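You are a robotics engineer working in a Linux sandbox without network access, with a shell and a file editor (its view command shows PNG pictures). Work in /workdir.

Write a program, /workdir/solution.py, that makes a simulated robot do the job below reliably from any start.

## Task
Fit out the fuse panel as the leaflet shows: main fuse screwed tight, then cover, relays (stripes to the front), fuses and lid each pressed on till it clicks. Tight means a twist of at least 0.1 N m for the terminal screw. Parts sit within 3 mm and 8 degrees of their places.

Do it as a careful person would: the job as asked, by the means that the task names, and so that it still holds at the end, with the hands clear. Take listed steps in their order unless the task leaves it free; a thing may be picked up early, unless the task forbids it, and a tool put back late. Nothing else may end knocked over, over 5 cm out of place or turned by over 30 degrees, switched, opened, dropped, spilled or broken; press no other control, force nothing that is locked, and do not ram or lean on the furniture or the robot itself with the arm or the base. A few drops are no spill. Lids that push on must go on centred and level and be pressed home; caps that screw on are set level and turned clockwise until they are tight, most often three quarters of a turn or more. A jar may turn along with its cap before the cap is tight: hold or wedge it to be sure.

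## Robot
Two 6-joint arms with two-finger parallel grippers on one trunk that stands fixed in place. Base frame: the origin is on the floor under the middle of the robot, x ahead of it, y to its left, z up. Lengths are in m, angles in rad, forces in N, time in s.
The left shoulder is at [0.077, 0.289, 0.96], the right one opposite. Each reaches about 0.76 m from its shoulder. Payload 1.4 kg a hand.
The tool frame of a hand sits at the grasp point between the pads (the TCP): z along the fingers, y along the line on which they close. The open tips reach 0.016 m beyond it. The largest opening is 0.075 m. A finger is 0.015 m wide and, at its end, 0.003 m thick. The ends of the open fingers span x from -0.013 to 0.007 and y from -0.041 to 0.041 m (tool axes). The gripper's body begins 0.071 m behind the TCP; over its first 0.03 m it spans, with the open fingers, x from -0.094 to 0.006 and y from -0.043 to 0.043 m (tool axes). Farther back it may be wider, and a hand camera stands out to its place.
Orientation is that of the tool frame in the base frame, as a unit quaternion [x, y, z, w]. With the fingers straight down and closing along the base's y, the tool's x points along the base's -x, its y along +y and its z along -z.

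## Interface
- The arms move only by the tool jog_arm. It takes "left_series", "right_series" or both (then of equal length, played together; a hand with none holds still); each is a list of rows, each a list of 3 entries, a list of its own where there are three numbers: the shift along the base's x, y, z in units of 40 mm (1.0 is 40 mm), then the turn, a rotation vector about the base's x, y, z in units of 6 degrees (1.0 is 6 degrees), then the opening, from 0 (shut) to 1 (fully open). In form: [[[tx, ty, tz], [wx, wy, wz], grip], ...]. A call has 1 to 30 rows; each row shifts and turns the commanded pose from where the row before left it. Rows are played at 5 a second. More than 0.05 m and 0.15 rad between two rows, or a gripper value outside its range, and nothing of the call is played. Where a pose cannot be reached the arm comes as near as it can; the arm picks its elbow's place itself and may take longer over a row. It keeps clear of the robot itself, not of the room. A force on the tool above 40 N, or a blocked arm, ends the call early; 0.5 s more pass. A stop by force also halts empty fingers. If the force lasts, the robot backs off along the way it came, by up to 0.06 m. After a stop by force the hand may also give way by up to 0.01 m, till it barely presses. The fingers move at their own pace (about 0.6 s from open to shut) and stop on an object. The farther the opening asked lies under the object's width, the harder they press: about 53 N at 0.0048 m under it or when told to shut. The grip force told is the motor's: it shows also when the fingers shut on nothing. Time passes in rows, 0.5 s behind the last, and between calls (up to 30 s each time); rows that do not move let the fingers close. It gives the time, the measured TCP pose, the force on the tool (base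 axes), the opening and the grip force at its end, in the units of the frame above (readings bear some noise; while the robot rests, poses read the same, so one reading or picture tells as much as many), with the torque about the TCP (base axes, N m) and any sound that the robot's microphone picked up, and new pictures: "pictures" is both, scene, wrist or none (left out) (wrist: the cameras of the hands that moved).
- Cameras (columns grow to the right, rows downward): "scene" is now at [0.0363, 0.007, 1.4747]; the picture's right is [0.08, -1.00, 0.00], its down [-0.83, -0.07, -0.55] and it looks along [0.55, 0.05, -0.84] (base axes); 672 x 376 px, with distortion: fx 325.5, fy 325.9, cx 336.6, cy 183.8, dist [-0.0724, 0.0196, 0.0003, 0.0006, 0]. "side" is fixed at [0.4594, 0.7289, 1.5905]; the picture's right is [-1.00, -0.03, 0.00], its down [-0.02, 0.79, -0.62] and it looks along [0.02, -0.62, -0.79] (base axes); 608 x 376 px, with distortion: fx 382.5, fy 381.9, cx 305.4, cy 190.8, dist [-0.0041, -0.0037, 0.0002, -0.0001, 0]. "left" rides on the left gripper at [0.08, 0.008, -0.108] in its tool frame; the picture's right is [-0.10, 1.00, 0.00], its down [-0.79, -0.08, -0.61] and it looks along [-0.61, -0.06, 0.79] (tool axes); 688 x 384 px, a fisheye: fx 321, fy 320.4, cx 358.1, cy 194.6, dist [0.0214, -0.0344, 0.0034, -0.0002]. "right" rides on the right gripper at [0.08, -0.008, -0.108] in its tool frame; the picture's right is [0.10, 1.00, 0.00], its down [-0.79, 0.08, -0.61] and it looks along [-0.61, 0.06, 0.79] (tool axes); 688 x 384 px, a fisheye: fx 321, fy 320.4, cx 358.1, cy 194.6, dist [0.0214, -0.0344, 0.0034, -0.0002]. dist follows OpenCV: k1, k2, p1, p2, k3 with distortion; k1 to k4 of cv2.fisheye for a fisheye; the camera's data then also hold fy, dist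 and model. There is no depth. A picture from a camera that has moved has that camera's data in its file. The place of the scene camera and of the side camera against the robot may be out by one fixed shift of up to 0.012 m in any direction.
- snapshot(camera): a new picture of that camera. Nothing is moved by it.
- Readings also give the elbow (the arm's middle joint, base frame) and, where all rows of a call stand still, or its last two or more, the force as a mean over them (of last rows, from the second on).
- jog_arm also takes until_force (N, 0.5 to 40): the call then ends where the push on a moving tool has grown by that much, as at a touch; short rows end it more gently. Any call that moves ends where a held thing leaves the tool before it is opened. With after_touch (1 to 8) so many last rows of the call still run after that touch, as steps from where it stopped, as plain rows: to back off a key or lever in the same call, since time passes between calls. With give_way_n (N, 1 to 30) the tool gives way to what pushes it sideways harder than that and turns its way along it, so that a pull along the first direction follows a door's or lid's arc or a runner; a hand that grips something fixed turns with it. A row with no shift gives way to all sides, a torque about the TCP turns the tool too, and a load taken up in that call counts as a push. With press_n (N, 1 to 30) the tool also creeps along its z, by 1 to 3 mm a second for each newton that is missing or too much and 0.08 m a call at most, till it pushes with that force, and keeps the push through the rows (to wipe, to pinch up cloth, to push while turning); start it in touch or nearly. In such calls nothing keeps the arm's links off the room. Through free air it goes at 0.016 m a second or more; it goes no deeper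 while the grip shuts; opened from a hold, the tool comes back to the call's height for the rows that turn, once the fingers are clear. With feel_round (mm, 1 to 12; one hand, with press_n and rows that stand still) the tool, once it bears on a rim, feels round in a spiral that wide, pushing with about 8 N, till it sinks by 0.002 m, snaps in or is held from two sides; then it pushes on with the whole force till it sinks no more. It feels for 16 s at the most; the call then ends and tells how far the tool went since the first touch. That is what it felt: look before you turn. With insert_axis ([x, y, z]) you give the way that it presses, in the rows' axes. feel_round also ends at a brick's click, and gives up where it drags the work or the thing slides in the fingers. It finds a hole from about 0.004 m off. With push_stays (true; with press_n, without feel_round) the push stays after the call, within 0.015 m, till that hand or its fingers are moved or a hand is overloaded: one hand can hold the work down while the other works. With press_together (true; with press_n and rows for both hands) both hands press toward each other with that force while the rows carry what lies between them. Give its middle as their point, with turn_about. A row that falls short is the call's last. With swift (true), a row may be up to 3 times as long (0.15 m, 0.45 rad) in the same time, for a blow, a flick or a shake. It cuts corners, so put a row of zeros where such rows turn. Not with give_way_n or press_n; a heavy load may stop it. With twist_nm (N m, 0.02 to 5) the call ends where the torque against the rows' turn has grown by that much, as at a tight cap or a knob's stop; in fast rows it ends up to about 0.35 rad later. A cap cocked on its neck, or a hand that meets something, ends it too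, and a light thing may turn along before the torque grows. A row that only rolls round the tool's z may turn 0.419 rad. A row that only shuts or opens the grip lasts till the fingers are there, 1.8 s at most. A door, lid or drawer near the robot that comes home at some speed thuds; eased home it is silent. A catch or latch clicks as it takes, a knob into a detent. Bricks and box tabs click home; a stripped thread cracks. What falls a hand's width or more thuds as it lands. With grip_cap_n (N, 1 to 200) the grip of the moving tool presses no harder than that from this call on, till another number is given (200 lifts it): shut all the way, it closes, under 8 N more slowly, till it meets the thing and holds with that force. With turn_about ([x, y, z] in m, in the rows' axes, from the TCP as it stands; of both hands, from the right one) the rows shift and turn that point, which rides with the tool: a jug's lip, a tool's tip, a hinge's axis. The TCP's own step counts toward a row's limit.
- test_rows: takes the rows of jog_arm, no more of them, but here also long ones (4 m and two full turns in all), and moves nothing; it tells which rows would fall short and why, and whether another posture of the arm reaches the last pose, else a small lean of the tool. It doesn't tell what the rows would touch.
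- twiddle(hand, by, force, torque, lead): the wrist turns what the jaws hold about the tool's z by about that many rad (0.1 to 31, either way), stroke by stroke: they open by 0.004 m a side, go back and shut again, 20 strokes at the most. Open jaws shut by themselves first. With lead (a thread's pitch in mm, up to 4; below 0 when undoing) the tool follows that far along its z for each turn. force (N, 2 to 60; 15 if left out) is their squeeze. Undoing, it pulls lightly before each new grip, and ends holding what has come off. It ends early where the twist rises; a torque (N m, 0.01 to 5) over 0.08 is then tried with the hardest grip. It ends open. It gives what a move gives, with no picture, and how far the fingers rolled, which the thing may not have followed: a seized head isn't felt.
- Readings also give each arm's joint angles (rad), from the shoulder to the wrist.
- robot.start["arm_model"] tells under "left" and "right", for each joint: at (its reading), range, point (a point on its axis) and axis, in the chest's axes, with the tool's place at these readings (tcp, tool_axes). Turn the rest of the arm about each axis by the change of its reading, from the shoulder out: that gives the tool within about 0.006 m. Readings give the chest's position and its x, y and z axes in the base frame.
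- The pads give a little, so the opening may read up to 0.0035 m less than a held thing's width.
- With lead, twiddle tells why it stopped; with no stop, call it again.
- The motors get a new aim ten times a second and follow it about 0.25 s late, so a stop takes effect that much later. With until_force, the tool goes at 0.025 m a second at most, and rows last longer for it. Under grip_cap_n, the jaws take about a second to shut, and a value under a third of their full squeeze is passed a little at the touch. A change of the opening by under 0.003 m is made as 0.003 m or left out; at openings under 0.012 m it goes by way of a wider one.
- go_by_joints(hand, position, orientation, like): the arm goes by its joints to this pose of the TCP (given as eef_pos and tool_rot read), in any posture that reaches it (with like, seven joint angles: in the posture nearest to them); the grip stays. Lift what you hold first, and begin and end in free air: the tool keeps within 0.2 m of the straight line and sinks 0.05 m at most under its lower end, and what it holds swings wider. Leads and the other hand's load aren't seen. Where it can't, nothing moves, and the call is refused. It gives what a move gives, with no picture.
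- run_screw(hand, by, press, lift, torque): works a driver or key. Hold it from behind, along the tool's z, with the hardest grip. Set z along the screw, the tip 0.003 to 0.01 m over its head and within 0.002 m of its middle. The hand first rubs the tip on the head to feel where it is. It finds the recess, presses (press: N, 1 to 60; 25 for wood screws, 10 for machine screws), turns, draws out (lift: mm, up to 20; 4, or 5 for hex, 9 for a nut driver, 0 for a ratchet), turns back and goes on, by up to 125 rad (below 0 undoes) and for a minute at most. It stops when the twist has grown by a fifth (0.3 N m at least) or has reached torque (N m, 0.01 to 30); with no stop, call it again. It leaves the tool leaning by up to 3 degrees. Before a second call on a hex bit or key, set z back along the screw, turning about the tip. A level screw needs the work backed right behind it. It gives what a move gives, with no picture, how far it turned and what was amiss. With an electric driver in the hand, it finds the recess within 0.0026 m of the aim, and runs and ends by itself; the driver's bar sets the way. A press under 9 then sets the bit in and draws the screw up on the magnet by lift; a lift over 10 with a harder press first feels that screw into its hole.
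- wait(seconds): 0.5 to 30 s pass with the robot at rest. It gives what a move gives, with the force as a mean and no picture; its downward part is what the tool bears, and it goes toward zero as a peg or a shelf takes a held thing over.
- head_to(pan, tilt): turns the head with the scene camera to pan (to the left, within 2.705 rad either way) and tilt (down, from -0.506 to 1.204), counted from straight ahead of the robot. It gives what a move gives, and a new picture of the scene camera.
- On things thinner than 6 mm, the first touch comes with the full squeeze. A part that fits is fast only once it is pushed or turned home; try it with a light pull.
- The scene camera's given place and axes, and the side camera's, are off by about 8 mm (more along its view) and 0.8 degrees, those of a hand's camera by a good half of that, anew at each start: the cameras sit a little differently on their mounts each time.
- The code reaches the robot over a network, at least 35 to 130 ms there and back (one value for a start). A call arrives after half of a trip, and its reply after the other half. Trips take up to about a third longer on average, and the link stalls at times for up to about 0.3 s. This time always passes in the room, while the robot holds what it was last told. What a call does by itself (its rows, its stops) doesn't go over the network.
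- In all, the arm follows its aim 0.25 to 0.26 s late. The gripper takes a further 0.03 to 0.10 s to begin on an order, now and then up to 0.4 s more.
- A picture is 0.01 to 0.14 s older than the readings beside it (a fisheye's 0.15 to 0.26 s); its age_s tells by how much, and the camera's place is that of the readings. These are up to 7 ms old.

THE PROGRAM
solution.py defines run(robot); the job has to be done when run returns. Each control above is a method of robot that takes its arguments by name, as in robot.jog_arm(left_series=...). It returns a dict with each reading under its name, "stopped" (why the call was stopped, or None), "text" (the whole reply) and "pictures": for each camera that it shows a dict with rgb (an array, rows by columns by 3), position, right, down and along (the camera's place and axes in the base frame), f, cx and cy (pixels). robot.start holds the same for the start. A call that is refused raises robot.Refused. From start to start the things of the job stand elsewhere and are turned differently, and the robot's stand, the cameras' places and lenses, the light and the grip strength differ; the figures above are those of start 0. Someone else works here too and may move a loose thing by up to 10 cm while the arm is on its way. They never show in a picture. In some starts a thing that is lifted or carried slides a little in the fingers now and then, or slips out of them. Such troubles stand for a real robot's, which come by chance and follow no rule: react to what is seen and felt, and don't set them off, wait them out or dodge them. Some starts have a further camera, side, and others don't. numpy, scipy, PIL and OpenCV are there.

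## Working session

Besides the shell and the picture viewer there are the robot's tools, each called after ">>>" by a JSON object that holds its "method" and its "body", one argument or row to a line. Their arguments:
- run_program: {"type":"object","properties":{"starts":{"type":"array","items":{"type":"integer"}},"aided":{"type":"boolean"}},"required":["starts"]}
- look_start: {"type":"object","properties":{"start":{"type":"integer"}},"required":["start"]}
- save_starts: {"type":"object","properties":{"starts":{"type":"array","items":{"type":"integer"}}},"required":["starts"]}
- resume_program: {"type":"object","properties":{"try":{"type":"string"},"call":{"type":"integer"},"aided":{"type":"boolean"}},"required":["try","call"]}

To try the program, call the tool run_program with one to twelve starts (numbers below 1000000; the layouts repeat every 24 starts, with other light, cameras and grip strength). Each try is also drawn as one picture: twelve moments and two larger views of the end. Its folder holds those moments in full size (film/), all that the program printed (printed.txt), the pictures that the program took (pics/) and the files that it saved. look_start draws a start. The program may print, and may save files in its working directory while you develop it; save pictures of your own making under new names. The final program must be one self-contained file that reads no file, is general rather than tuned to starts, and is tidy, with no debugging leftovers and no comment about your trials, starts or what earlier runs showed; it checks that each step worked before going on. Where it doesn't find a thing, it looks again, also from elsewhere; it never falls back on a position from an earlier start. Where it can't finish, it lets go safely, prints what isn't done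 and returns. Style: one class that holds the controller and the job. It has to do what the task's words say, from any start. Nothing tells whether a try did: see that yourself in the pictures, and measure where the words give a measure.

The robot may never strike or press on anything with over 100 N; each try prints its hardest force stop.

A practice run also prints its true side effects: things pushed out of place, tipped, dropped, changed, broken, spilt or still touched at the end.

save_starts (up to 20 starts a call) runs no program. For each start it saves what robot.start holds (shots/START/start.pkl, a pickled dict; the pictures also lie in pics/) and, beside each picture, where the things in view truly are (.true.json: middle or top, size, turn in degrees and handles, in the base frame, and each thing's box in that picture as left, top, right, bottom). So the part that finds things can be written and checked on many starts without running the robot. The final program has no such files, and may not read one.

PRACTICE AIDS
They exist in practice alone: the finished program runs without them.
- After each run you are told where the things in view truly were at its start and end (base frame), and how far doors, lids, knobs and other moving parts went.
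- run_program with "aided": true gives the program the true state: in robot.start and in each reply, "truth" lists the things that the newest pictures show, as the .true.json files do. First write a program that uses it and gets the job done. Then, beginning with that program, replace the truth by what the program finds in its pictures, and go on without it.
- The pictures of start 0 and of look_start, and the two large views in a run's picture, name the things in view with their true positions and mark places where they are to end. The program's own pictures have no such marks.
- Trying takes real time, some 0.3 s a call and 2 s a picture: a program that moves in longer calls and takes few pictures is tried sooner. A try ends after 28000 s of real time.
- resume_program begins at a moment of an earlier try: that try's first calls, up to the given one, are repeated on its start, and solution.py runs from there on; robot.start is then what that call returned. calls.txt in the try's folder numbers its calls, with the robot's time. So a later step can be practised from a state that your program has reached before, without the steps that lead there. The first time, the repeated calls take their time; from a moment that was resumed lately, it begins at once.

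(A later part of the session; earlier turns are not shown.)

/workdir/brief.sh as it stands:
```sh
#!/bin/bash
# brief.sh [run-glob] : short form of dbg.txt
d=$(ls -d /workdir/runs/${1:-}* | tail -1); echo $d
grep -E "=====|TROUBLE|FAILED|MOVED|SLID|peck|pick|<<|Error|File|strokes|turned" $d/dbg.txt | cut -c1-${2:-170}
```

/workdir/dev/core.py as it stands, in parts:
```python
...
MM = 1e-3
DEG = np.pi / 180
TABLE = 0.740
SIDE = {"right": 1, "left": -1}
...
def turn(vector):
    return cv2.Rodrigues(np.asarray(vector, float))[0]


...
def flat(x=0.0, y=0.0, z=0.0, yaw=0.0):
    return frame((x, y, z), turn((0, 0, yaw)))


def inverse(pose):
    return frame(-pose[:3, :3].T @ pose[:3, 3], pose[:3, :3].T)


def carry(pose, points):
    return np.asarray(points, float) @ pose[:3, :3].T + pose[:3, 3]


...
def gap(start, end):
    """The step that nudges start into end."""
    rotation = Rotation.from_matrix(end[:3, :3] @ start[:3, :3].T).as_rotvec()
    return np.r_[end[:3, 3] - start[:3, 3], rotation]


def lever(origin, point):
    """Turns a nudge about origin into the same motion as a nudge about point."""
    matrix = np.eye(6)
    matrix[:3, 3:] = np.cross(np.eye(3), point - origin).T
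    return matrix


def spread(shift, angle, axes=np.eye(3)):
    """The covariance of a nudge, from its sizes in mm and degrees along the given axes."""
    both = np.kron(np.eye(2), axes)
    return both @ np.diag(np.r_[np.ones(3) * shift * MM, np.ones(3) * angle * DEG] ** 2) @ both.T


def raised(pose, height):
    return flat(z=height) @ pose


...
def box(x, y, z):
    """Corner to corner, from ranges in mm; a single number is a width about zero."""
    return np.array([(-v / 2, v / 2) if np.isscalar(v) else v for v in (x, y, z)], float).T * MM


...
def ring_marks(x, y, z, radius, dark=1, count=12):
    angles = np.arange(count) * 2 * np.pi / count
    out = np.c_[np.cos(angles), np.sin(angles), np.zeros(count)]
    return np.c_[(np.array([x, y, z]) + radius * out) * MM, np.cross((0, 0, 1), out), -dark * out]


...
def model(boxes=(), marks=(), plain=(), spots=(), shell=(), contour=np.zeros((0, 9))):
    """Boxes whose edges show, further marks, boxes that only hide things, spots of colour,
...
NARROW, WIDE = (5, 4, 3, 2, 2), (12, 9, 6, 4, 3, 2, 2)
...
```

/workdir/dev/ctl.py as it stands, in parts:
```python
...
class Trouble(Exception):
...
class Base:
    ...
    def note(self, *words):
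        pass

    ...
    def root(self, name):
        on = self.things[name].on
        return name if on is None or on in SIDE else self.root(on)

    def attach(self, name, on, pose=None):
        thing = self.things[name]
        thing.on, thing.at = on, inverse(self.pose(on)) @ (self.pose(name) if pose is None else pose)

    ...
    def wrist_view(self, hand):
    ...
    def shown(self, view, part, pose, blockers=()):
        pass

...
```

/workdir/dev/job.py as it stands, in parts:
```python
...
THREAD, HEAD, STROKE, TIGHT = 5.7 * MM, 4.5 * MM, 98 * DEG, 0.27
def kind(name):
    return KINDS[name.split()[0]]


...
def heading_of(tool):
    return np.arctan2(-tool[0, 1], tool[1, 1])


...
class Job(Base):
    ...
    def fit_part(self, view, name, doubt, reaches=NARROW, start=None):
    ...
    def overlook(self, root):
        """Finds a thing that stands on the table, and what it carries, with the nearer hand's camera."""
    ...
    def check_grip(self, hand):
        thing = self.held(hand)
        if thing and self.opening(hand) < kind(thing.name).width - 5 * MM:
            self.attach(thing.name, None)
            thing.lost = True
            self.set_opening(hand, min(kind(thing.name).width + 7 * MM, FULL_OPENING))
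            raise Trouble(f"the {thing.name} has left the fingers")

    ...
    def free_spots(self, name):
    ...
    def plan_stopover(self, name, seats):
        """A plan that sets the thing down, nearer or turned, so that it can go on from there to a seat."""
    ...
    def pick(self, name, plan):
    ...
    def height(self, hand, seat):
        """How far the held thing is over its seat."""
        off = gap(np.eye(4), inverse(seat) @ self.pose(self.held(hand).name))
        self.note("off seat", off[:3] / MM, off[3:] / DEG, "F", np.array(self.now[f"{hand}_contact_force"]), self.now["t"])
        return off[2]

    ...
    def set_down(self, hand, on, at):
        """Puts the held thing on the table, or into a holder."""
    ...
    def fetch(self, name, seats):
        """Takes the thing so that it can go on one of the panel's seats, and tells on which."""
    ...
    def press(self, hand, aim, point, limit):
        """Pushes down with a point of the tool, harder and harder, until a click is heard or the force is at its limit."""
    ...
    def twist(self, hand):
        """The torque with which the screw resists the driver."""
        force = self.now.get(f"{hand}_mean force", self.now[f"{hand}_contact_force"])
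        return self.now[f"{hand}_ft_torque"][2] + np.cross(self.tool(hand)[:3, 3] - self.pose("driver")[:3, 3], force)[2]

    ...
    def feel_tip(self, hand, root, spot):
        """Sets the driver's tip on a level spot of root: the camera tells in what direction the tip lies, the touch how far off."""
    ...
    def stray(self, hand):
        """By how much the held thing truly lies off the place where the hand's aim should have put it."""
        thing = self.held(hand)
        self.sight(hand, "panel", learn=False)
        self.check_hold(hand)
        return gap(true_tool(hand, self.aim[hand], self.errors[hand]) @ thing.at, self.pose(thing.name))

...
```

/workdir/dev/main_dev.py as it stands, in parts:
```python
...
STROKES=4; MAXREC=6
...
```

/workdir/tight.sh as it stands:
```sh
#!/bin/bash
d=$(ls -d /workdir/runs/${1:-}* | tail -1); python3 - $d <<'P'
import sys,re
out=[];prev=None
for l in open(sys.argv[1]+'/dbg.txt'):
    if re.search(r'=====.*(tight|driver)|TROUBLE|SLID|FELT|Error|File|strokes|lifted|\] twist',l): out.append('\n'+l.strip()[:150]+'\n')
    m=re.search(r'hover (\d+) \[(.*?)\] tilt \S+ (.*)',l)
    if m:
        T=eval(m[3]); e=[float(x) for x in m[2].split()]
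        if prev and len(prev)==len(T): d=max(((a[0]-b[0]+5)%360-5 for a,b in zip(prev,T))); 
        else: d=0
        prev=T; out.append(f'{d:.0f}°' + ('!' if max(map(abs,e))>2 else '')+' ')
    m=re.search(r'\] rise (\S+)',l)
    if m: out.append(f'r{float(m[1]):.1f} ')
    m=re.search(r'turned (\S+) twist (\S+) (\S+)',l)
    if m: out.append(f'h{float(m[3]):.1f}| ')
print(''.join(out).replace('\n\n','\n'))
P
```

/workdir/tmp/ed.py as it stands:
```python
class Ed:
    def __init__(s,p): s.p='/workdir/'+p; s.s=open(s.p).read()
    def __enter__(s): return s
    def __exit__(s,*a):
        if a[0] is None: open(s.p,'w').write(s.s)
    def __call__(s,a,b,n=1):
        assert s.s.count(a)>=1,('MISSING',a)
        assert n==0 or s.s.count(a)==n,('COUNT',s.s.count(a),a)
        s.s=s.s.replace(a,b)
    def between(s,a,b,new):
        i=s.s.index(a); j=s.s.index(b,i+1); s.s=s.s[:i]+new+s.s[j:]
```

View /workdir/tmp/a.png

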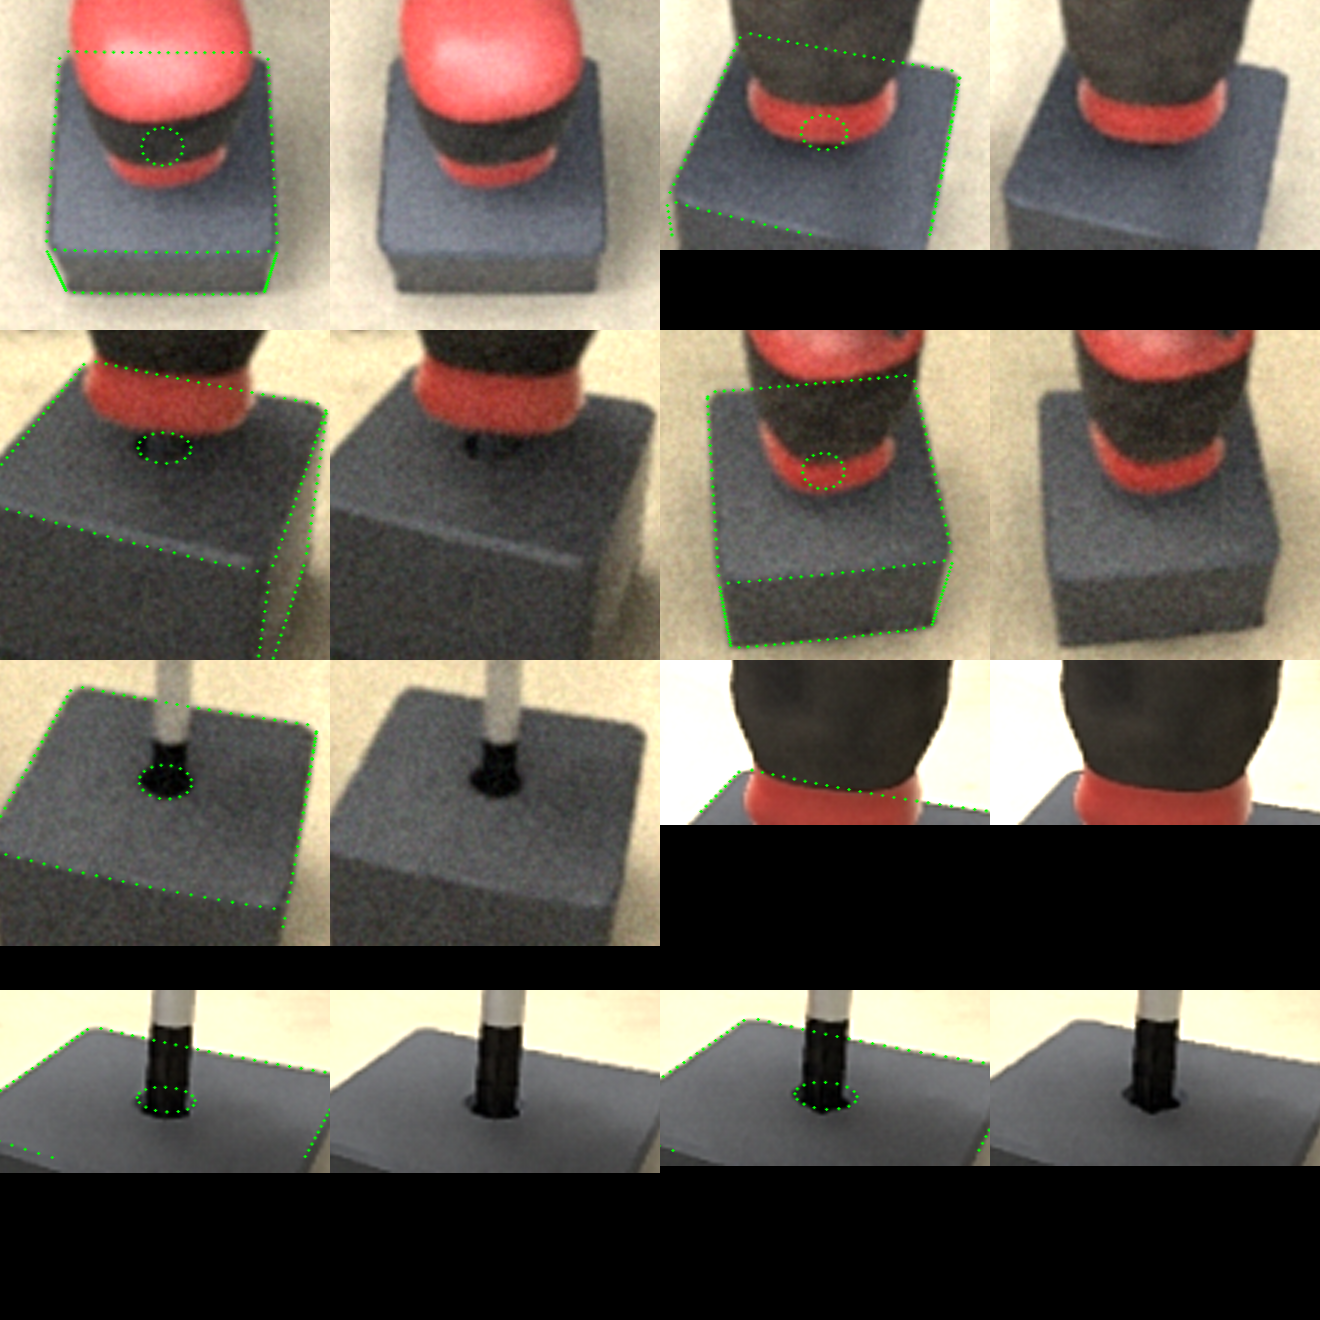

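```bash
cd /workdir; cat > tmp/e1.py <<'E'
import sys; sys.path.insert(0,'tmp')
from ed import *
with Ed('dev/models.py') as e:
    e('''    return model([box(47.8, 47.8, (0, 38.7))], spots''','''    return model([box(47.6, 47.6, (0, 39))], [ring_marks(0, 0, 40, 4.4, count=16)], spots''')
with Ed('dev/ctl.py') as e:
    e('fast=False, lost=False, home=None)','fast=False, lost=False,\n                                            home=None, goal=None)')
with Ed('dev/job.py') as e:
    e('''        if len(thing.model.marks):
            pose, axes, view = self.pose(thing.name), turn((0, 0, heading_of(tool))), self.wrist_view(hand)
            over = lever(carry(tool, (0, 0, 0.008 * (thing.name != "driver"))), pose[:3, 3])
            skew, pivot = {"lid": (1.5, 2.5), "driver": (0.4, 2.5)}.get(thing.name, (0.2, 0.2))
            fit = self.fit_part(view, thing.name, over @ spread(np.array([0.3, 0.4, 0.8]), np.array([skew, pivot, skew]), axes) @ over.T)
            slid = self.fit_part(view, thing.name, over @ spread(np.array([2.5, 0.8, 3]), np.array([2 * skew, 6, 2 * skew]), axes) @ over.T,
                                 WIDE)
            change = gap(fit.pose, slid.pose)
            if slid.count > 1.2 * fit.count and (np.linalg.norm(change[:3]) > 2.5 * MM or np.linalg.norm(change[3:]) > 4 * DEG):
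                self.note("SLID", change[:3] / MM, change[3:] / DEG)
                fit = slid
            if fit.match > 0.4:
                self.attach(thing.name, hand, fit.pose)
''','''        if not len(thing.model.marks):
            return
        view, axes = self.wrist_view(hand), turn((0, 0, heading_of(tool)))
        over = lever(carry(tool, (0, 0, 0.008)), self.pose(thing.name)[:3, 3])

        def fit_within(shift, angle, reaches):
            return self.fit_part(view, thing.name, over @ spread(np.array(shift), np.array(angle), axes) @ over.T, reaches)

        if thing.name == "driver":
            fit = max((fit_within((8, 1, 8), (1, 10, 1), reaches) for reaches in (NARROW + (2, 2), WIDE + (2, 2, 2))), key=lambda fit: fit.count)
        else:
            skew, pivot = (1.5, 2.5) if thing.name == "lid" else (0.2, 0.2)
            fit = fit_within((0.3, 0.4, 0.8), (skew, pivot, skew), NARROW)
            slid = fit_within((2.5, 0.8, 3), (2 * skew, 6, 2 * skew), WIDE)
            change = gap(fit.pose, slid.pose)
            if slid.count > 1.2 * fit.count and (np.linalg.norm(change[:3]) > 2.5 * MM or np.linalg.norm(change[3:]) > 4 * DEG):
                self.note("SLID", change[:3] / MM, change[3:] / DEG)
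                fit = slid
        if fit.match > 0.4:
            self.attach(thing.name, hand, fit.pose)
''')
    e('''        if name.startswith("relay"):
            return self.things[name].on, [[self.pose(name) @ flat(yaw=yaw * DEG) for yaw in (90, 180, 270)]]
        return None, self.free_spots(name) if kind(name).foot == 0 else []
''','''        return None, self.free_spots(name) if name.split()[0] in ("cover", "relay", "lid") else []
''')
    e('''        return [[flat(*spots[k, :2], TABLE - kind(name).foot, np.arctan2(*away[k, ::-1]) + yaw * DEG) for yaw in (-25, 0, 25, 155, 180, 205)]
''','''        yaws = [(side + swing) * DEG for side in range(0, 360, 360 // min(kind(name).sides, 4)) for swing in (-25, 0, 25)]
        return [[flat(*spots[k, :2], TABLE - kind(name).foot, np.arctan2(*away[k, ::-1]) + yaw) for yaw in yaws]
''')
    e('''                self.feel_tip(hand, on, forward @ flat(-14 * MM, 0, 32.7 * MM) @ inverse(forward) @ at)
''','')
    e('''            if self.height(hand, place) > 5 * MM:''','''            if self.height(hand, place) > kind(thing.name).entry / 2:''')
    e.between('''    def fetch(self, name, seats):''','''    def press(self''','''    def fetch(self, name, seats):
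        """Takes the thing so that it can go on one of the panel's seats, and tells with which hand and on which."""
        thing = self.things[name]
        for _ in range(8):
            if thing.on in SIDE and thing.goal.final:
                return thing.on, thing.goal.at
            if thing.on in SIDE:
                self.set_down(thing.on, thing.goal.on, thing.goal.at)
            if thing.lost:
                raise Trouble(f"the {name} is lost")
            if not self.things[self.root(name)].found:
                self.overlook(self.root(name))
            places = [self.pose("panel") @ seat for seat in seats]
            direct = self.plan(name, self.pose(name), places)
            plan = direct or self.plan_stopover(name, places)
            if plan is None:
                break
            holder = "panel" if direct else plan.holder
            thing.goal = SimpleNamespace(final=bool(direct), on=holder, at=inverse(self.pose(holder)) @ plan.seat)
            self.pick(name, plan)
        raise Trouble(f"no grasp takes the {name} to its place")

''')
    e('''            self.note("MOVED", name, change[:3] / MM, change[5] / DEG)
            return False''','''            self.note("MOVED", name, change[:3] / MM, change[5] / DEG)
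            return''')
    e('''        self.check_grip(hand)
        return True
''','''        self.check_grip(hand)
''')
    e('''        self.fit_part(view, "main fuse", spread(np.array([2, 2, 1.5]), np.array([3, 3, 3])))
''','''        fit = self.fit_part(view, "main fuse", spread(np.array([2, 2, 1.5]), np.array([3, 3, 3])))
        off = gap(self.pose("main fuse"), fit.pose)
        self.note("LAID", off[:3] / MM, off[3:] / DEG, fit.match)
        self.things["main fuse"].found = True
''')
    e.between('''    def feel_tip(''','''    def stray(''','')
    e('''        fuse_top, felt, rises = flat(0, -113 * MM, 24.8 * MM, first), np.zeros(3), []
''','''        rises = []
''')
    e('''                if np.linalg.norm(driver.at[:3, 3] - felt) > 2 * MM or len(rises) % 9 == attempt == 0:
                    self.feel_tip(hand, "panel", fuse_top)
                    felt = driver.at[:3, 3]
                elif np.linalg.norm(error[:2]) < 2 * MM and abs(error[2]) < 2.5 * MM:
                    break
''','''                if np.linalg.norm(error[:2]) < 2 * MM and abs(error[2]) < 2.5 * MM:
                    break
''')
E
python3 tmp/e1.py; sed -n '/def tighten/,/the job/p' dev/job.py; grep -n "fit main fuse" runs/0[34]*/dbg.txt | tail -20 | cut -c1-150
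```

```text
    def tighten(self, name, post):
        """Runs a screw down in quarter turns: the leaning hand swings round it, lifts the tip and swings back."""
        hand, driver = self.fetch_driver(), self.things["driver"]
        low, high = self.stroke_room(hand, driver.at, post)
        last, middle, first = yaws = (low + high) / 2 + np.array([-0.5, 0, 0.5]) * STROKE
        rise = (inverse(post) @ self.things[name].at)[2, 3]
        self.note("strokes", (high - low) / DEG, "from", heading_of(flat(yaw=first) @ inverse(self.things["driver"].at)) / DEG)

        def tip(yaw, height, force=0.0):
            stray = np.array([np.interp(yaw, yaws, column) for column in strays.T])
            spot = self.pose("panel") @ raised(post, rise + HEAD + height * MM) @ flat(yaw=yaw)
            return self.holding(hand, self.local[hand] @ nudged(spot, -stray), force)

        def back(yaw):
            return [tip(y, 4.5) for y in (yaw, *eased(yaw, first, 7))] + [tip(first, 3), tip(first, 1.5)]

        self.line_up(hand, "panel", raised(post, rise + HEAD) @ flat(yaw=first), (0.018, 0.008))
        self.trim(hand, 0.5)
        strays = np.tile(self.stray(hand), (3, 1))
        rises = []
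        for k in (1, 0):
            self.play(hand, [tip(yaw, 5) for yaw in eased(yaws[k + 1], yaws[k], 6)], look=True)
            with contextlib.suppress(Trouble):
                strays[:k + 1] = self.stray(hand)
        idle = [self.twist(hand)]
        self.play(hand, back(last), look=True, swift=True)
        while len(rises) < 12 or rises[-12] - rise > 0.8 * MM:
            stroke = len(rises)
            if stroke == self.strokes:
                break
            rises.append(rise)
            for attempt in range(3):
                error = self.stray(hand) - strays[2]
                self.note("hover", stroke, error[:3] / MM, "tilt", np.arccos(-self.things["driver"].at[2, 2]) / DEG, self.screw_truth())
                strays[2] += 0.6 * error
                if np.linalg.norm(error[:2]) < 2 * MM and abs(error[2]) < 2.5 * MM:
                    break
                self.play(hand, back(first - 15 * DEG)[::3], look=True, swift=True)
            seen = self.seen_rise(hand, post)
            rise = rise if seen is None else np.clip(0.7 * rise + 0.3 * seen, 0, THREAD + MM)
            path = np.linspace(first - 2 * DEG, last, 17)[1:] if rise < 1.1 * MM else eased(first - 2 * DEG, last, 9)
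            turning = [tip(first - 1 * DEG, -1), tip(first - 2 * DEG, -2.5, 3)] + [tip(yaw, -2.5, 7.5) for yaw in path]
            stopped = self.play(hand, turning, swift=True, twist_nm=0.15)
            self.check_grip(hand)
            yaw = middle + wrap(yaw_of(inverse(self.pose("panel")) @ self.pose("driver")) - middle) if stopped else last
            self.note("turned", (first - yaw) / DEG, "twist", self.twist(hand), self.height(hand, self.pose("panel") @ raised(post, HEAD + rise)) / MM)
            for _ in range(14 if stopped else 0):
                if self.twist(hand) - np.median(idle) < TIGHT and yaw > last - 4 * DEG:
                    yaw -= 2.5 * DEG
                    self.play(hand, [tip(yaw, -2.5, 8)], 2)
                    self.note("twist", self.twist(hand), self.height(hand, self.pose("panel") @ raised(post, HEAD)), self.screw_truth())
            twist, rise = self.twist(hand) - np.median(idle), max(rise - 0.23 * MM, 0)
            idle.append(self.twist(hand))
            yaw += (2.5 + 4 * max(twist, 0)) * DEG
            if twist >= TIGHT and rise < 1.5 * MM:
                self.play(hand, [tip(yaw, height) for height in (-2.5, -2.5, 1, 6, 12, 18)])
                self.note("lifted", self.screw_truth())
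                self.things[name].at = post
                return
            self.things[name].at = raised(post, rise)
            self.play(hand, [tip(yaw, -1)] * (2 if twist > 0.1 else 0) + back(yaw), look=True, swift=True)
        raise Trouble(f"the {name} does not get tight")

    # ------------------------------------------------------------ the job
runs/044_start43/dbg.txt:49:[13] fit main fuse 0.47 80 [ 2.98 -3.07 -0.47] [ 0.01  0.50 -4.03]
runs/044_start43/dbg.txt:56:[18] fit main fuse 0.68 95 [-0.11  0.04 -0.29] [ 0.01  0.01 -0.00]
runs/044_start43/dbg.txt:57:[18] fit main fuse 0.72 101 [-0.38 -0.29 -0.28] [ 0.14 -0.11  0.02]
runs/044_start43/dbg.txt:75:[27] fit main fuse 0.80 145 [ 2.99 -1.61 -0.18] [-0.01 -0.06  0.50]
runs/044_start43/dbg.txt:76:[27] fit main fuse 0.80 144 [ 2.99 -1.61 -0.18] [-0.01 -0.06  0.50]
runs/044_start43/dbg.txt:77:[27] fit main fuse 0.81 146 [ 2.98 -1.59 -0.18] [-0.02 -0.07  0.53]
runs/044_start43/dbg.txt:78:[27] fit main fuse 0.42 75 [ 2.60 -1.56  0.12] [ -0.00  -0.96 -10.21]
runs/044_start43/dbg.txt:84:[29] fit main fuse 0.75 102 [ 1.15  0.77 -0.17] [ 0.20  0.01 -0.44]
runs/044_start43/dbg.txt:85:[29] fit main fuse 0.79 107 [ 1.60  0.79 -0.21] [ 0.15  0.81 -0.32]
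runs/044_start43/dbg.txt:86:[29] fit main fuse 0.42 55 [ 1.29  0.53 -0.02] [-0.01 -0.13  8.80]
runs/044_start43/dbg.txt:87:[29] fit main fuse 0.49 71 [ 0.92  1.72 -0.02] [ 0.01 -0.12 -3.75]
runs/044_start43/dbg.txt:90:[30] fit main fuse 0.82 111 [-0.24 -0.03  0.18] [ 0.17 -0.55 -0.15]
runs/044_start43/dbg.txt:91:[30] fit main fuse 0.80 109 [-0.26 -0.03  0.18] [ 0.17 -0.59 -0.15]
runs/044_start43/dbg.txt:92:[30] fit main fuse 0.48 57 [-0.03  0.74  0.25] [-0.00 -0.27  6.67]
runs/044_start43/dbg.txt:93:[30] fit main fuse 0.39 59 [0.00 1.86 0.20] [-0.06 -0.85 -6.99]
runs/044_start43/dbg.txt:99:[34] fit main fuse 0.77 77 [-0.03 -0.03  0.13] [ 0.00 -0.05  0.04]
runs/044_start43/dbg.txt:100:[34] fit main fuse 0.74 74 [ 2.06  0.49 -0.41] [-0.03 -1.01 -0.17]
runs/044_start43/dbg.txt:104:[35] fit main fuse 0.65 65 [-0.01  0.02  0.07] [-0.00  0.03 -0.02]
runs/044_start43/dbg.txt:105:[35] fit main fuse 0.76 74 [-0.44 -0.07  1.05] [-0.01 -1.96 -0.15]
runs/044_start43/dbg.txt:114:[38] fit main fuse 0.73 66 [0.34 0.16 0.79] [ 2.59 -0.97  1.53]
```

```bash
cd /workdir; ./tight.sh 041 | cut -c1-1500; cat runs/045_start43/calls.txt | sed -n '58,66p'
```

```text
[52] ===== 5 tightening screw 1 106.50 cpu 0.39
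[59] strokes 128.00 from 75.39
[60] SLID [ 0.95  5.22 -2.88] [ 1.87 -0.13  0.03]
0°! 
[65] FELT [0.00 0.03 1.64] dz -1.27 tcp [-5.85  0.07 76.05] tilt 41.28 F [-0.80 -1.50  7.30]
0° r5.0 h-5.4| 93° r4.8 h-5.0| 87° r4.6 h-5.3| 91° r4.4 h-5.1| 89° r4.4 h-5.8| 95° r4.0 h-5.3| 89° r4.0 h-5.6| 91° r3.8 h-6.0| 89° 
[84] FELT [ 0.30 -0.08 -0.49] dz 0.15 tcp [-4.88  0.14 76.25] tilt 41.54 F [0.70 0.30 7.50]
0° r3.4 h-5.8| 90° r3.4 h-5.3| 90° r2.8 h-5.3| 89° r2.8 h-5.4| 91° r2.6 h-6.3| 90° r2.4 h-6.2| 90° r2.4 h-5.5| 90° r2.4 h-6.4| 87° r2.4 h-6.3| 92° 
[105] FELT [ 0.23 -0.02 -0.50] dz 0.21 tcp [-3.96  0.16 76.44] tilt 42.44 F [ 0.90 -1.00  8.40]
0° r2.2 h-6.3| 91° r2.0 h-6.0| 90° r2.0 h-6.9| 90° r1.6 h-7.1| 89° r1.4 h-6.9| 90° r1.2 h-6.8| 90° r1.2 h-5.4| 
[121] twist 0.0163 -0.0064 [(-91.0, 0.79), (-113.0, 0.795)]
[122] twist 0.25 -0.0062 [(-93.0, 0.79), (-113.0, 0.795)]
[123] twist 0.33 -0.0062 [(-96.0, 0.79), (-113.0, 0.795)]
[124] lifted [(-96.0, 0.79), (-113.0, 0.795)]
[124] ===== 4 tightening screw 0 314.20 cpu 26.13
[124] strokes 116.00 from 75.19
74°! 
[132] FELT [ 0.04 -0.04 -0.15] dz 0.0743 tcp [-3.69  0.03 76.64] tilt 43.29 F [ 1.90 -0.40  5.70]
0° r5.2 h-4.8| 82° r5.0 h-5.0| 94° 0° r5.0 h-4.5| 87° r4.6 h-5.2| 90° r4.4 h-5.2| 93° r4.4 h-4.9| 86° r3.8 h-5.2| 90° r3.6 h-4.8| 93° 
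[152] FELT [ 0.34 -0.04 -0.55] dz 0.16 tcp [-3.03  0.08 76.95] tilt 43.67 F [-0.90 -1.60  3.40]
0° r3.2 h-4.9| 87° r3.2 h-4.2| 94° r3.2 h-5.2| 88° r3.0 h-4.2| 88° r3.2 h-5.5| 93° r2.8 h-5.1| 88° r2.6 h-5.4| 91° 
[169] FELT [ 0.14  0.09 -0.22] dz 0.0590 tcp [-2.72  0.07 77.34] tilt 41.74 F [ 0.30 -0.40  5.60]
0° r2.8 h-5.1| 88° r2.4 h-5.5| 90° 
[176] FELT [ 0.12  0.01 -0.39] dz 0.22 tcp [-2.17  0.14 77.35] tilt 40.20 F [ 0.30 -0.40  5.30]
0° r2.4 h-4.8| 89° r2.2 h-4.5| 2° r2.2 h-5.8| 86° r2.0 h-4.7| 95° r2.0 h-3.7| 47° r1.8 h-3.9| 87° r1.6 h-4.0| 80°! r1.6 h-3.8| 91° r1.4 h-4.7| 
[196] twist 0.16 -0.0048 [(-96.0, 0.79), (-98.0, 0.79)]
[197] twist 0.18 -0.0049 [(-96.0, 0.79), (-102.0, 0.79)]
[198] twist 0.16 -0.0047 [(-96.0, 0.79), (-106.0, 0.79)]
53°! 
[200] FELT [ 0.05  0.14 -0.16] dz 0.0904 tcp [-1.80  0.07 77.62] tilt 38.70 F [ 2.30 -0.10  4.50]
0° r1.2 h-6.4| 0°! 0° r1.2 h-5.1| 
[208] twist 0.0195 -0.0060 [(-96.0, 0.79), (-113.0, 0.79)]
[209] twist 0.35 -0.0060 [(-96.0, 0.79), (-114.0, 0.79)]
[210] lifted [(-96.0, 0.79), (-114.0, 0.79)]
[210] ===== 6 screwdriver put back 569.20 cpu 69.11
[212] FELT [ 0.62 -0.15 -3.98] dz 2.77 tcp [ 4.84  0.71 74.60] tilt 35.99 F [-0.70  0.30  5.90]

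58 133.8 s jog_arm
59 134.9 s jog_arm
60 136.3 s jog_arm
61 137.5 s jog_arm
62 138.7 s jog_arm
63 143.9 s jog_arm
64 145.8 s jog_arm
65 155.5 s jog_arm
66 156.7 s jog_arm
```

```bash
cd /workdir; cat > tmp/e1.py <<'E'
import sys; sys.path.insert(0,'tmp')
from ed import *
with Ed('dev/job.py') as e:
    e('''            self.note("turned", (first - yaw) / DEG, "twist", self.twist(hand), self.height(hand, self.pose("panel") @ raised(post, HEAD + rise)) / MM)
''','''            height = self.height(hand, self.pose("panel") @ raised(post, HEAD + rise))
            self.note("turned", (first - yaw) / DEG, "twist", self.twist(hand), height / MM)
''')
    e('''max(rise - 0.23 * MM, 0)''','''max(rise - 0.23 * MM * (height < 0), 0)''')
with Ed('dev/main_dev.py') as e:
    e('STROKES=4;','STROKES=6;')
    e('''s.first=s.step
''','''s.first=s.step; s.things['main fuse'].found=s.step>1
''')
    e('''    strokes=STROKES
''','''    strokes=STROKES
    def play(s,hand,poses,still=0,look=False,**o):
        if 'twist_nm' in o and STROKES<20:
            r=super().play(hand,poses,still,True,**o); s.shown(s.wrist_view(hand),s.things['driver'].model,s.pose('driver')); return r
        return super().play(hand,poses,still,look,**o)
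''')
E
python3 tmp/e1.py; cp dev/main_dev.py solution.py; cd tmp; python3 dry.py 1 19 3
```

```text
1 m*[60,45,m0.20,0.62,-0.05]R35 sR60 sR55 DR50:104/128 cR35 rR50 rR45 rR40 r*[15,0,m0.71,0.56,-0.32]R30 fL40 fL40 fL45 fL50 fL25 fL30 fL35 fL40 lL50 [] 14s
19 m*[60,45,m0.43,0.62,0.01]R40 sR55 sR45 DR60:104/128 cR55 r*[15,0,m0.71,0.50,-0.06]L45 rR50 rR45 rR40 fL35 fL35 fL40 fL40 fL25 fL25 fL30 fL30 lL45 [] 20s
3 mR25 sR20 sR15 DR30:128/128 c*[42,30,m0.45,0.54,-0.47]R15 rR40 rR20 rR20 rR15 fL15 fL20 fL20 fL25 fL15 fL15 fL15 fL15 lL25 [] 11s
```

>>> {"method": "resume_program", "body": {
  "try": "044_start43",
  "call": 38,
  "aided": true
}}

```text
start 43: the program ran to its end; ended at 784 s after 322 calls; force stops 0; side effects: none; picture: runs/046_start43/film.png
truly, at the start (base frame, m): main fuse middle [0.734, -0.082, 0.763], turned -114.0 degrees; green fuse middle [0.512, 0.334, 0.771], turned -102.0 degrees; yellow fuse middle [0.473, 0.38, 0.771], turned -102.0 degrees; red fuse middle [0.45, 0.274, 0.771], turned -102.0 degrees; orange fuse middle [0.504, 0.299, 0.771], turned -102.0 degrees; blue fuse middle [0.465, 0.344, 0.771], turned -102.0 degrees; orange fuse middle [0.519, 0.37, 0.771], turned -102.0 degrees; yellow fuse middle [0.497, 0.264, 0.771], turned -102.0 degrees; green fuse middle [0.458, 0.309, 0.771], turned -102.0 degrees; blue relay middle [0.502, -0.254, 0.773], turned 165.0 degrees; white relay middle [0.467, -0.182, 0.773], turned -105.0 degrees; white relay middle [0.517, -0.196, 0.773], turned -105.0 degrees; brown relay middle [0.451, -0.24, 0.773], turned -15.0 degrees; terminal cover middle [0.732, -0.31, 0.755], turned -106.0 degrees; fuse panel lid middle [0.676, 0.394, 0.772], turned -110.0 degrees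; fuse holder middle [0.485, 0.322, 0.753], turned -102.0 degrees
truly, at the end (base frame, m): main fuse middle [0.615, -0.053, 0.787], turned -90.0 degrees; green fuse middle [0.639, 0.172, 0.775], turned -90.0 degrees; yellow fuse middle [0.591, 0.11, 0.775], turned -90.0 degrees; red fuse middle [0.639, 0.11, 0.775], turned -90.0 degrees; orange fuse middle [0.591, 0.141, 0.775], turned -90.0 degrees; blue fuse middle [0.591, 0.172, 0.775], turned -90.0 degrees; orange fuse middle [0.639, 0.079, 0.775], turned -90.0 degrees; yellow fuse middle [0.639, 0.141, 0.775], turned -90.0 degrees; green fuse middle [0.591, 0.079, 0.775], turned -90.0 degrees; blue relay middle [0.639, 0.036, 0.778], turned -90.0 degrees; white relay middle [0.591, 0.036, 0.778], turned -90.0 degrees; white relay middle [0.639, -0.01, 0.778], turned -90.0 degrees; brown relay middle [0.591, -0.01, 0.778], turned -90.0 degrees; terminal cover middle [0.615, -0.053, 0.785], turned -90.0 degrees; fuse panel lid middle [0.615, 0.06, 0.794], turned -90.0 degrees; stubby screwdriver middle [0.537, -0.361, 0.794], turned -79.0 degrees
The fuse panel is fitted out.
```

```bash
cd /workdir; ./tight.sh | cut -c1-900; ./brief.sh "" 130 | sed -n '/===== 7/,$p'
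```

```text
r4.2 
[62] ===== 4 tightening screw 0 138.90 cpu 6.15
[69] strokes 104.00 from 73.01
0°! 0° h-8.3| 61° h-8.8| 83° h-8.0| 61° h-2.6| 
[83] twist 0.0018 0.0006 [(-157.0, 0.795), (1.0, 0.795)]
[84] twist 0.0545 0.0003 [(-157.0, 0.795), (1.0, 0.795)]
[85] twist 0.0382 -0.0001 [(-157.0, 0.795), (0.0, 0.795)]
[86] twist 0.0203 -0.0002 [(-157.0, 0.795), (-2.0, 0.795)]
[87] twist 0.0177 -0.0002 [(-157.0, 0.795), (-4.0, 0.795)]
[88] twist 0.0164 -0.0002 [(-157.0, 0.795), (-4.0, 0.795)]
[89] twist 0.0182 0.0001 [(-157.0, 0.795), (-5.0, 0.795)]
[90] twist 0.0038 0.0001 [(-157.0, 0.795), (-5.0, 0.795)]
[91] twist 0.0168 -0.0001 [(-157.0, 0.795), (-5.0, 0.795)]
[92] twist 0.0429 -0.0003 [(-157.0, 0.795), (-5.0, 0.795)]
[93] twist -0.0048 -0.0002 [(-157.0, 0.795), (-5.0, 0.795)]
[94] twist 0.0191 -0.0003 [(-157.0, 0.795), (-5.0, 0.795)]
[95] twist 0.0169 -0.0002 [(-157.0, 0.795), (-5.0, 0.795)]
[96] twist -0.0090 -0.0003 [(-157.0, 0.795), (-5.0, 0.795)]
27°! 0°! 0° h-7.4| 64° h-9.0| 
[103] ===== 5 tightening screw 1 244.30 cpu 24.51
[103] strokes 128.00 from 75.13
30° h-4.7| 57° h-4.3| 89° h-4.9| 88° h-0.1| 
[116] twist 0.0282 0.0027 [(-46.0, 0.795), (-99.0, 0.795)]
[117] twist 0.0416 0.0029 [(-46.0, 0.795), (-99.0, 0.795)]
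[118] twist 0.0174 0.0025 [(-46.0, 0.795), (-99.0, 0.795)]
[119] twist -0.0105 0.0028 [(-46.0, 0.795), (-99.0, 0.795)]
[120] twist 0.0114 0.0027 [(-46.0, 0.795), (-99.0, 0.795)]
[121] twist 0.0305 0.0026 [(-46.0, 0.795), (-99.0, 0.795)]
[122] twist 0.0484 0.0027 [(-46.0, 0.795), (-99.0, 0.795)]
[123] twist 0.0173 0.0028 [(-46.0, 0.795), (-99.0, 0.795)]
[124] twist -0.0176 0.0023 [(-46.0, 0.795), (-99.0, 0.795)]
[125] twist 0.0136 0.0025 [(-46.0, 0.795), (-99.0, 0.795)]
[126] twist 0.0140 0.0025 [(-46.0, 0.795), (-99.0, 0.795)]
[127] twist 0.0035 0.0026 [(-46.0, 0.795), (-99.0, 0.795)]
[128] twist 0.0166 0.0029 [(-46.0, 0.795), (-99.0, 0.795)]
[129] twist -0.0253 0.0029 [(-46.0, 0.795), (-99.0, 0.795)]
15°! 0° h-1.9| 49° h-4.3| 
[135] ===== 7 putting the screwdriver back 324.60 cpu 39.53

[135] ===== 7 putting the screwdriver back 324.60 cpu 39.53
[139] peck [0.00 0.00] [0.00 0.00] [ 1.65  0.28 30.05] 
[142] ===== 8 the cover 339.20 cpu 41.34
[143] pick cover right tilt 50.00 heading -16.12 margin 0.52
[151] peck [0.00 0.00] [0.00 0.00] [ 0.40 -0.62  7.74] ('truth-est', array([25.48, -2.31,  0.43]), 'tilt', 0, 'est', np.float64(0.
[154]    << jog_arm 361.10  heard: snap
[157] ===== 9 a blue relay 364.30 cpu 44.19
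[158] pick relay 01 right tilt 15.00 heading -14.91 margin 0.80
[165]    << jog_arm 409.20 stopped in row 7 (right hand): the force on the tool changed by as much as was asked; the commanded pos
[168] pick relay 01 left tilt 45.00 heading -43.88 margin 0.53
[177] peck [0.00 0.00] [0.00 0.00] [0.98 0.51 7.02] ('truth-est', array([25.39, -1.42,  1.96]), 'tilt', 0, 'est', np.float64(0.2))
[180]    << jog_arm 441.40  heard: snap
[183] ===== 10 a white relay 444.80 cpu 78.99
[183] pick relay 00 right tilt 50.00 heading -15.27 margin 0.82
[192] peck [0.00 0.00] [0.00 0.00] [-0.01  0.08  7.14] ('truth-est', array([26.22,  1.48,  1.28]), 'tilt', 1, 'est', np.float64(0.
[195]    << jog_arm 471.40  heard: snap
[198] ===== 11 a white relay 474.60 cpu 82.99
[198] pick relay 10 right tilt 45.00 heading -15.01 margin 0.73
[206] peck [0.00 0.00] [0.00 0.00] [ 0.51 -0.37  6.91] ('truth-est', array([26.54, -0.27,  0.91]), 'tilt', 0, 'est', np.float64(0.
[208]    << jog_arm 496.00  heard: snap
[211] ===== 12 a brown relay 499.00 cpu 88.21
[211] pick relay 11 right tilt 35.00 heading 74.40 margin 0.76
[219] peck [0.00 0.00] [0.00 0.00] [1.33 0.00 7.80] ('truth-est', array([25.31,  0.33,  1.77]), 'tilt', 1, 'est', np.float64(0.1))
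[223]    << jog_arm 524.50  heard: snap
[226] ===== 13 a green fuse 527.60 cpu 92.52
[228] pick fuse 01 left tilt 35.00 heading -11.80 margin 1.03
[236] peck [0.00 0.00] [0.00 0.00] [-1.01 -0.22  9.12] ('truth-est', array([27.67,  0.71,  0.26]), 'tilt', 0, 'est', np.float64(0.
[239]    << jog_arm 556.30  heard: snap
[242] ===== 14 a yellow fuse 559.40 cpu 97.42
[242] pick fuse 03 left tilt 35.00 heading -11.95 margin 0.93
[250] peck [0.00 0.00] [0.00 0.00] [-0.50 -0.29  8.72] ('truth-est', array([27.07,  0.31,  1.44]), 'tilt', 1, 'est', np.float64(0.
[253]    << jog_arm 579.00  heard: snap
[256] ===== 15 a red fuse 582.30 cpu 100.20
[256] pick fuse 13 left tilt 40.00 heading -12.20 margin 0.62
[264] peck [0.00 0.00] [0.00 0.00] [ 0.17  1.26 12.73] ('truth-est', array([28.73, -0.38,  2.21]), 'tilt', 1, 'est', np.float64(0.
[265] peck [0.00 0.00] [-0.12 -0.88] [ 2.94  0.23 12.83] ('truth-est', array([29.18, -0.49,  1.71]), 'tilt', 1, 'est', np.float64(
[266] peck [0.00 0.00] [-1.12 -1.04] [ 1.80  0.51 12.83] ('truth-est', array([29.64,  1.37,  1.78]), 'tilt', 1, 'est', np.float64(
[267] peck [0.00 0.00] [-2.12 -1.40] [ 1.71  0.22 12.81] ('truth-est', array([29.88,  0.66,  2.21]), 'tilt', 1, 'est', np.float64(
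[268] peck [0.00 0.00] [-3.12 -1.55] [-2.04 -0.27  7.47] ('truth-est', array([29.32,  0.87,  0.96]), 'tilt', 1, 'est', np.float64(
[270]    << jog_arm 619.10  heard: snap
[273] ===== 16 a orange fuse 622.00 cpu 111.05
[273] pick fuse 00 left tilt 40.00 heading -12.52 margin 0.99
[281] peck [0.00 0.00] [0.00 0.00] [ 1.03  0.54 12.15] ('truth-est', array([26.98,  0.39,  2.28]), 'tilt', 1, 'est', np.float64(0.
[282] peck [0.00 0.00] [-0.72 -0.38] [ 1.41  1.09 12.56] ('truth-est', array([27.95,  1.72,  1.90]), 'tilt', 1, 'est', np.float64(
[283] peck [0.00 0.00] [-1.71 -1.14] [ 0.86  0.48 12.04] ('truth-est', array([27.44,  1.23,  2.34]), 'tilt', 1, 'est', np.float64(
[284] peck [0.00 0.00] [-2.32 -1.47] [-0.64 -0.55  5.77] ('truth-est', array([27.65,  0.63,  1.87]), 'tilt', 1, 'est', np.float64(
[286]    << jog_arm 650.10  heard: snap
[289] ===== 17 a blue fuse 653.10 cpu 115.28
[289] pick fuse 11 left tilt 25.00 heading -12.30 margin 1.01
[297] peck [0.00 0.00] [0.00 0.00] [ 0.48  0.98 13.04] ('truth-est', array([27.20,  0.51,  0.51]), 'tilt', 2, 'est', np.float64(0.
[298] peck [0.00 0.00] [-0.34 -0.69] [-0.58 -0.52  8.99] ('truth-est', array([26.90,  0.99,  0.03]), 'tilt', 1, 'est', np.float64(
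[300]    << jog_arm 675.00  heard: snap
[303] ===== 18 a orange fuse 678.10 cpu 118.17
[303] pick fuse 02 left tilt 25.00 heading -12.32 margin 1.04
[311] peck [0.00 0.00] [0.00 0.00] [-1.32  0.12  7.50] ('truth-est', array([26.94, -1.57, -0.15]), 'tilt', 0, 'est', np.float64(0.
[313]    << jog_arm 695.20  heard: snap
[316] ===== 19 a yellow fuse 698.00 cpu 120.61
[316] pick fuse 10 left tilt 25.00 heading -12.33 margin 1.04
[324] peck [0.00 0.00] [0.00 0.00] [ 0.78  0.32 12.42] ('truth-est', array([27.06,  0.00,  1.84]), 'tilt', 2, 'est', np.float64(0.
[325] peck [0.00 0.00] [-0.55 -0.22] [-0.57 -0.73  8.89] ('truth-est', array([27.16, -0.27,  1.35]), 'tilt', 2, 'est', np.float64(
[328]    << jog_arm 721.70  heard: snap
[331] ===== 20 a green fuse 724.70 cpu 124.34
[331] pick fuse 12 left tilt 30.00 heading -12.08 margin 0.86
[339] peck [0.00 0.00] [0.00 0.00] [-1.56 -0.82  7.85] ('truth-est', array([27.93,  0.31,  0.91]), 'tilt', 2, 'est', np.float64(0.
[341]    << jog_arm 744.50  heard: snap
[344] ===== 21 the lid 747.40 cpu 128.11
[345] pick lid left tilt 45.00 heading -20.15 margin 0.54
[353] peck [0.00 0.00] [0.00 0.00] [ 0.68 -0.07  2.59] ('truth-est', array([24.93, -0.11,  1.45]), 'tilt', 0, 'est', np.float64(0.
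[356]    << jog_arm 774.80  heard: snap
```

```bash
cd /workdir; sed -n '/===== 4 tight/,/===== 7/p' runs/046_start43/dbg.txt | grep -E "hover|turned|<<|rise|locate|out of" | cut -c1-210 | grep -v "^\[\(8[4-9]\|9[0-6]\)\]"; grep -B1 turned runs/046_start43/dbg.txt | grep "off seat"
```

```text
[63] locate stand 0.65 124 [-12.59  -3.25  -0.01] [-0.15 -0.02 31.20]
[64] locate stand 0.80 111 [-0.42 -7.05  3.41] [-0.03 -0.40  1.09]
[65] locate stand 0.80 111 [-0.33 -7.08  3.49] [-0.02 -0.41  1.04]
[66] locate stand 0.79 94 [0.22 0.88 1.61] [-0.04 -0.02 -0.02]
[70] locate panel 0.79 183 [ 2.13 -0.68 -0.22] [-0.16 -0.12 -0.08]
[71] locate panel 0.79 254 [1.25 0.80 1.64] [-0.05 -0.04 -0.04]
[71] locate panel 0.78 254 [1.14 0.70 1.50] [-0.06 -0.03 -0.04]
[72] locate panel 0.87 206 [-0.35  1.12  1.06] [-0.00  0.00  0.08]
[73] out of sight panel
[74] locate panel 0.78 247 [0.16 0.01 0.41] [-0.17  0.09  0.09]
[74] hover 0 [6.41 1.32 4.87] tilt 61.51 [(-157.0, 0.795), (-133.0, 0.795)]
[75] locate panel 0.70 188 [ 0.60 -0.51 -0.23] [-0.08 -0.00 -0.03]
[75] hover 0 [0.16 1.16 1.39] tilt 63.00 [(-157.0, 0.795), (-133.0, 0.795)]
[76] turned 98.00 twist -0.0050 -8.27
[77] locate panel 0.67 184 [-0.44  0.06  0.45] [-0.04  0.09  0.09]
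[77] hover 1 [0.98 0.04 0.68] tilt 67.23 [(-157.0, 0.795), (166.0, 0.795)]
[78] turned 98.00 twist 0.0388 -8.80
[79] locate panel 0.55 147 [ 0.21  0.02 -0.46] [-0.23 -0.05 -0.19]
[79] hover 2 [ 0.77 -0.25  0.30] tilt 67.68 [(-157.0, 0.795), (83.0, 0.795)]
[80] turned 98.00 twist 0.0248 -7.98
[81] locate panel 0.57 135 [ 0.35  0.03 -0.22] [-0.18 -0.07 -0.16]
[81] hover 3 [-0.25 -0.47 -0.01] tilt 68.00 [(-157.0, 0.795), (22.0, 0.795)]
[82]    << jog_arm 202.90 stopped in row 6 (right hand): the torque grew by the amount asked; the commanded pose is now the measured one stopped in row 6 (right hand): the torque grew by the amount asked; the c
[82] turned 24.90 twist -0.0420 -2.61
[97] locate panel 0.55 131 [ 0.95 -0.26 -0.85] [-0.12 -0.09 -0.12]
[97] hover 4 [-5.49 -2.08 -0.39] tilt 67.99 [(-157.0, 0.795), (-5.0, 0.795)]
[98] locate panel 0.55 141 [ 1.08  0.21 -1.04] [-0.18 -0.08 -0.08]
[98] hover 4 [-2.65 -0.68 -0.32] tilt 68.06 [(-157.0, 0.795), (-5.0, 0.795)]
[99] locate panel 0.59 147 [ 1.34  0.36 -0.74] [ 0.03 -0.12 -0.05]
[99] hover 4 [-1.60 -1.02 -0.28] tilt 67.51 [(-157.0, 0.795), (-5.0, 0.795)]
[100] turned 98.00 twist 0.0145 -7.41
[101] locate panel 0.59 162 [ 0.31 -0.16 -0.41] [-0.18 -0.04 -0.12]
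[101] hover 5 [ 0.83 -0.54 -1.54] tilt 68.51 [(-157.0, 0.795), (-69.0, 0.795)]
[102] turned 98.00 twist 0.0162 -9.01
[104] locate panel 0.54 82 [-1.05 -0.14 -0.51] [-0.06  0.08  0.11]
[105] locate panel 0.53 80 [-0.91 -0.26 -0.82] [-0.09  0.08  0.09]
[105] locate panel 0.53 79 [-0.74 -0.22 -0.71] [-0.08  0.07  0.08]
[106] locate panel 0.77 229 [0.59 1.21 0.95] [ 0.11 -0.10 -0.01]
[107] locate panel 0.67 34 [-0.13  2.06 -0.18] [0.14 0.02 0.07]
[108] locate panel 0.60 109 [ 0.37 -0.30 -0.72] [-0.14  0.00 -0.01]
[108] hover 0 [-0.36  0.47  0.28] tilt 68.13 [(-157.0, 0.795), (-99.0, 0.795)]
[109] turned 98.00 twist 0.0523 -4.74
[110] locate panel 0.58 108 [-0.05 -0.36 -1.13] [-0.11  0.02  0.02]
[110] hover 1 [-0.27  0.35 -0.93] tilt 68.88 [(146.0, 0.795), (-99.0, 0.795)]
[111] turned 98.00 twist 0.0228 -4.31
[112] locate panel 0.55 101 [-0.32  0.06 -0.58] [-0.07  0.05  0.01]
[112] hover 2 [ 0.68 -0.22  1.12] tilt 69.58 [(57.0, 0.795), (-99.0, 0.795)]
[113] turned 98.00 twist -0.0389 -4.87
[114] locate panel 0.54 101 [ 0.23 -0.24 -0.66] [-0.10 -0.00 -0.01]
[114] hover 3 [-0.93  0.45 -1.17] tilt 70.26 [(-31.0, 0.795), (-99.0, 0.795)]
[115]    << jog_arm 287.70 stopped in row 5 (right hand): the torque grew by the amount asked; the commanded pose is now the measured one stopped in row 5 (right hand): the torque grew by the amount asked; the 
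[115] turned 13.77 twist -0.0345 -0.13
[130] locate panel 0.53 82 [ 1.36 -0.46 -0.88] [-0.08 -0.06 -0.13]
[130] hover 4 [-2.22  1.24  0.29] tilt 70.23 [(-46.0, 0.795), (-99.0, 0.795)]
[131] locate panel 0.49 87 [ 1.35 -0.51 -1.13] [-0.09 -0.07 -0.15]
[131] hover 4 [-1.42  0.70  0.39] tilt 69.85 [(-46.0, 0.795), (-99.0, 0.795)]
[132] turned 98.00 twist -0.0037 -1.92
[133] locate panel 0.51 92 [-0.17 -0.22 -0.70] [-0.13  0.02  0.02]
[133] hover 5 [0.63 0.20 0.49] tilt 69.00 [(-95.0, 0.795), (-99.0, 0.795)]
[134] turned 98.00 twist 0.0122 -4.35
[76] off seat [-0.02 -1.32 -8.27] [ -0.61  -0.39 -25.65] F [ 0.20  2.40 14.50] 180.80
[78] off seat [-1.80 -0.88 -8.80] [ -0.36   0.16 -25.47] F [-2.20 -1.00 12.90] 188.60
[80] off seat [-1.98 -1.07 -7.98] [ -0.59   0.06 -25.18] F [-2.50 -0.20 13.20] 196.30
[82] off seat [-0.69  1.28 -2.61] [ 1.30 -0.18 48.11] F [-3.00 -0.40 -0.40] 202.90
[100] off seat [-3.79 -1.17 -7.41] [  1.06   1.62 -24.71] F [-3.60  0.20 14.60] 232.40
[102] off seat [-3.27  0.07 -9.01] [  1.26   1.66 -24.54] F [-2.40 -0.40 13.70] 241.40
[109] off seat [-1.32  0.30 -4.74] [ -0.50   0.23 -23.19] F [-2.40  0.00  5.30] 264.60
[111] off seat [-1.53  0.68 -4.31] [ -0.29   0.40 -23.39] F [-0.90 -1.00  6.30] 273.10
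[113] off seat [-1.46  0.18 -4.87] [ -0.18   0.50 -23.46] F [-1.70 -0.10  3.90] 281.70
[115] off seat [ 2.29  2.29 -0.13] [ 0.87 -1.18 61.01] F [-1.10 -0.60  0.00] 287.70
[132] off seat [ 0.73  3.00 -1.92] [  1.27  -1.13 -23.60] F [-3.30 -2.10  8.10] 314.50
[134] off seat [-0.71  0.37 -4.35] [  0.72  -0.60 -23.62] F [-3.10 -1.10  9.40] 321.70
```

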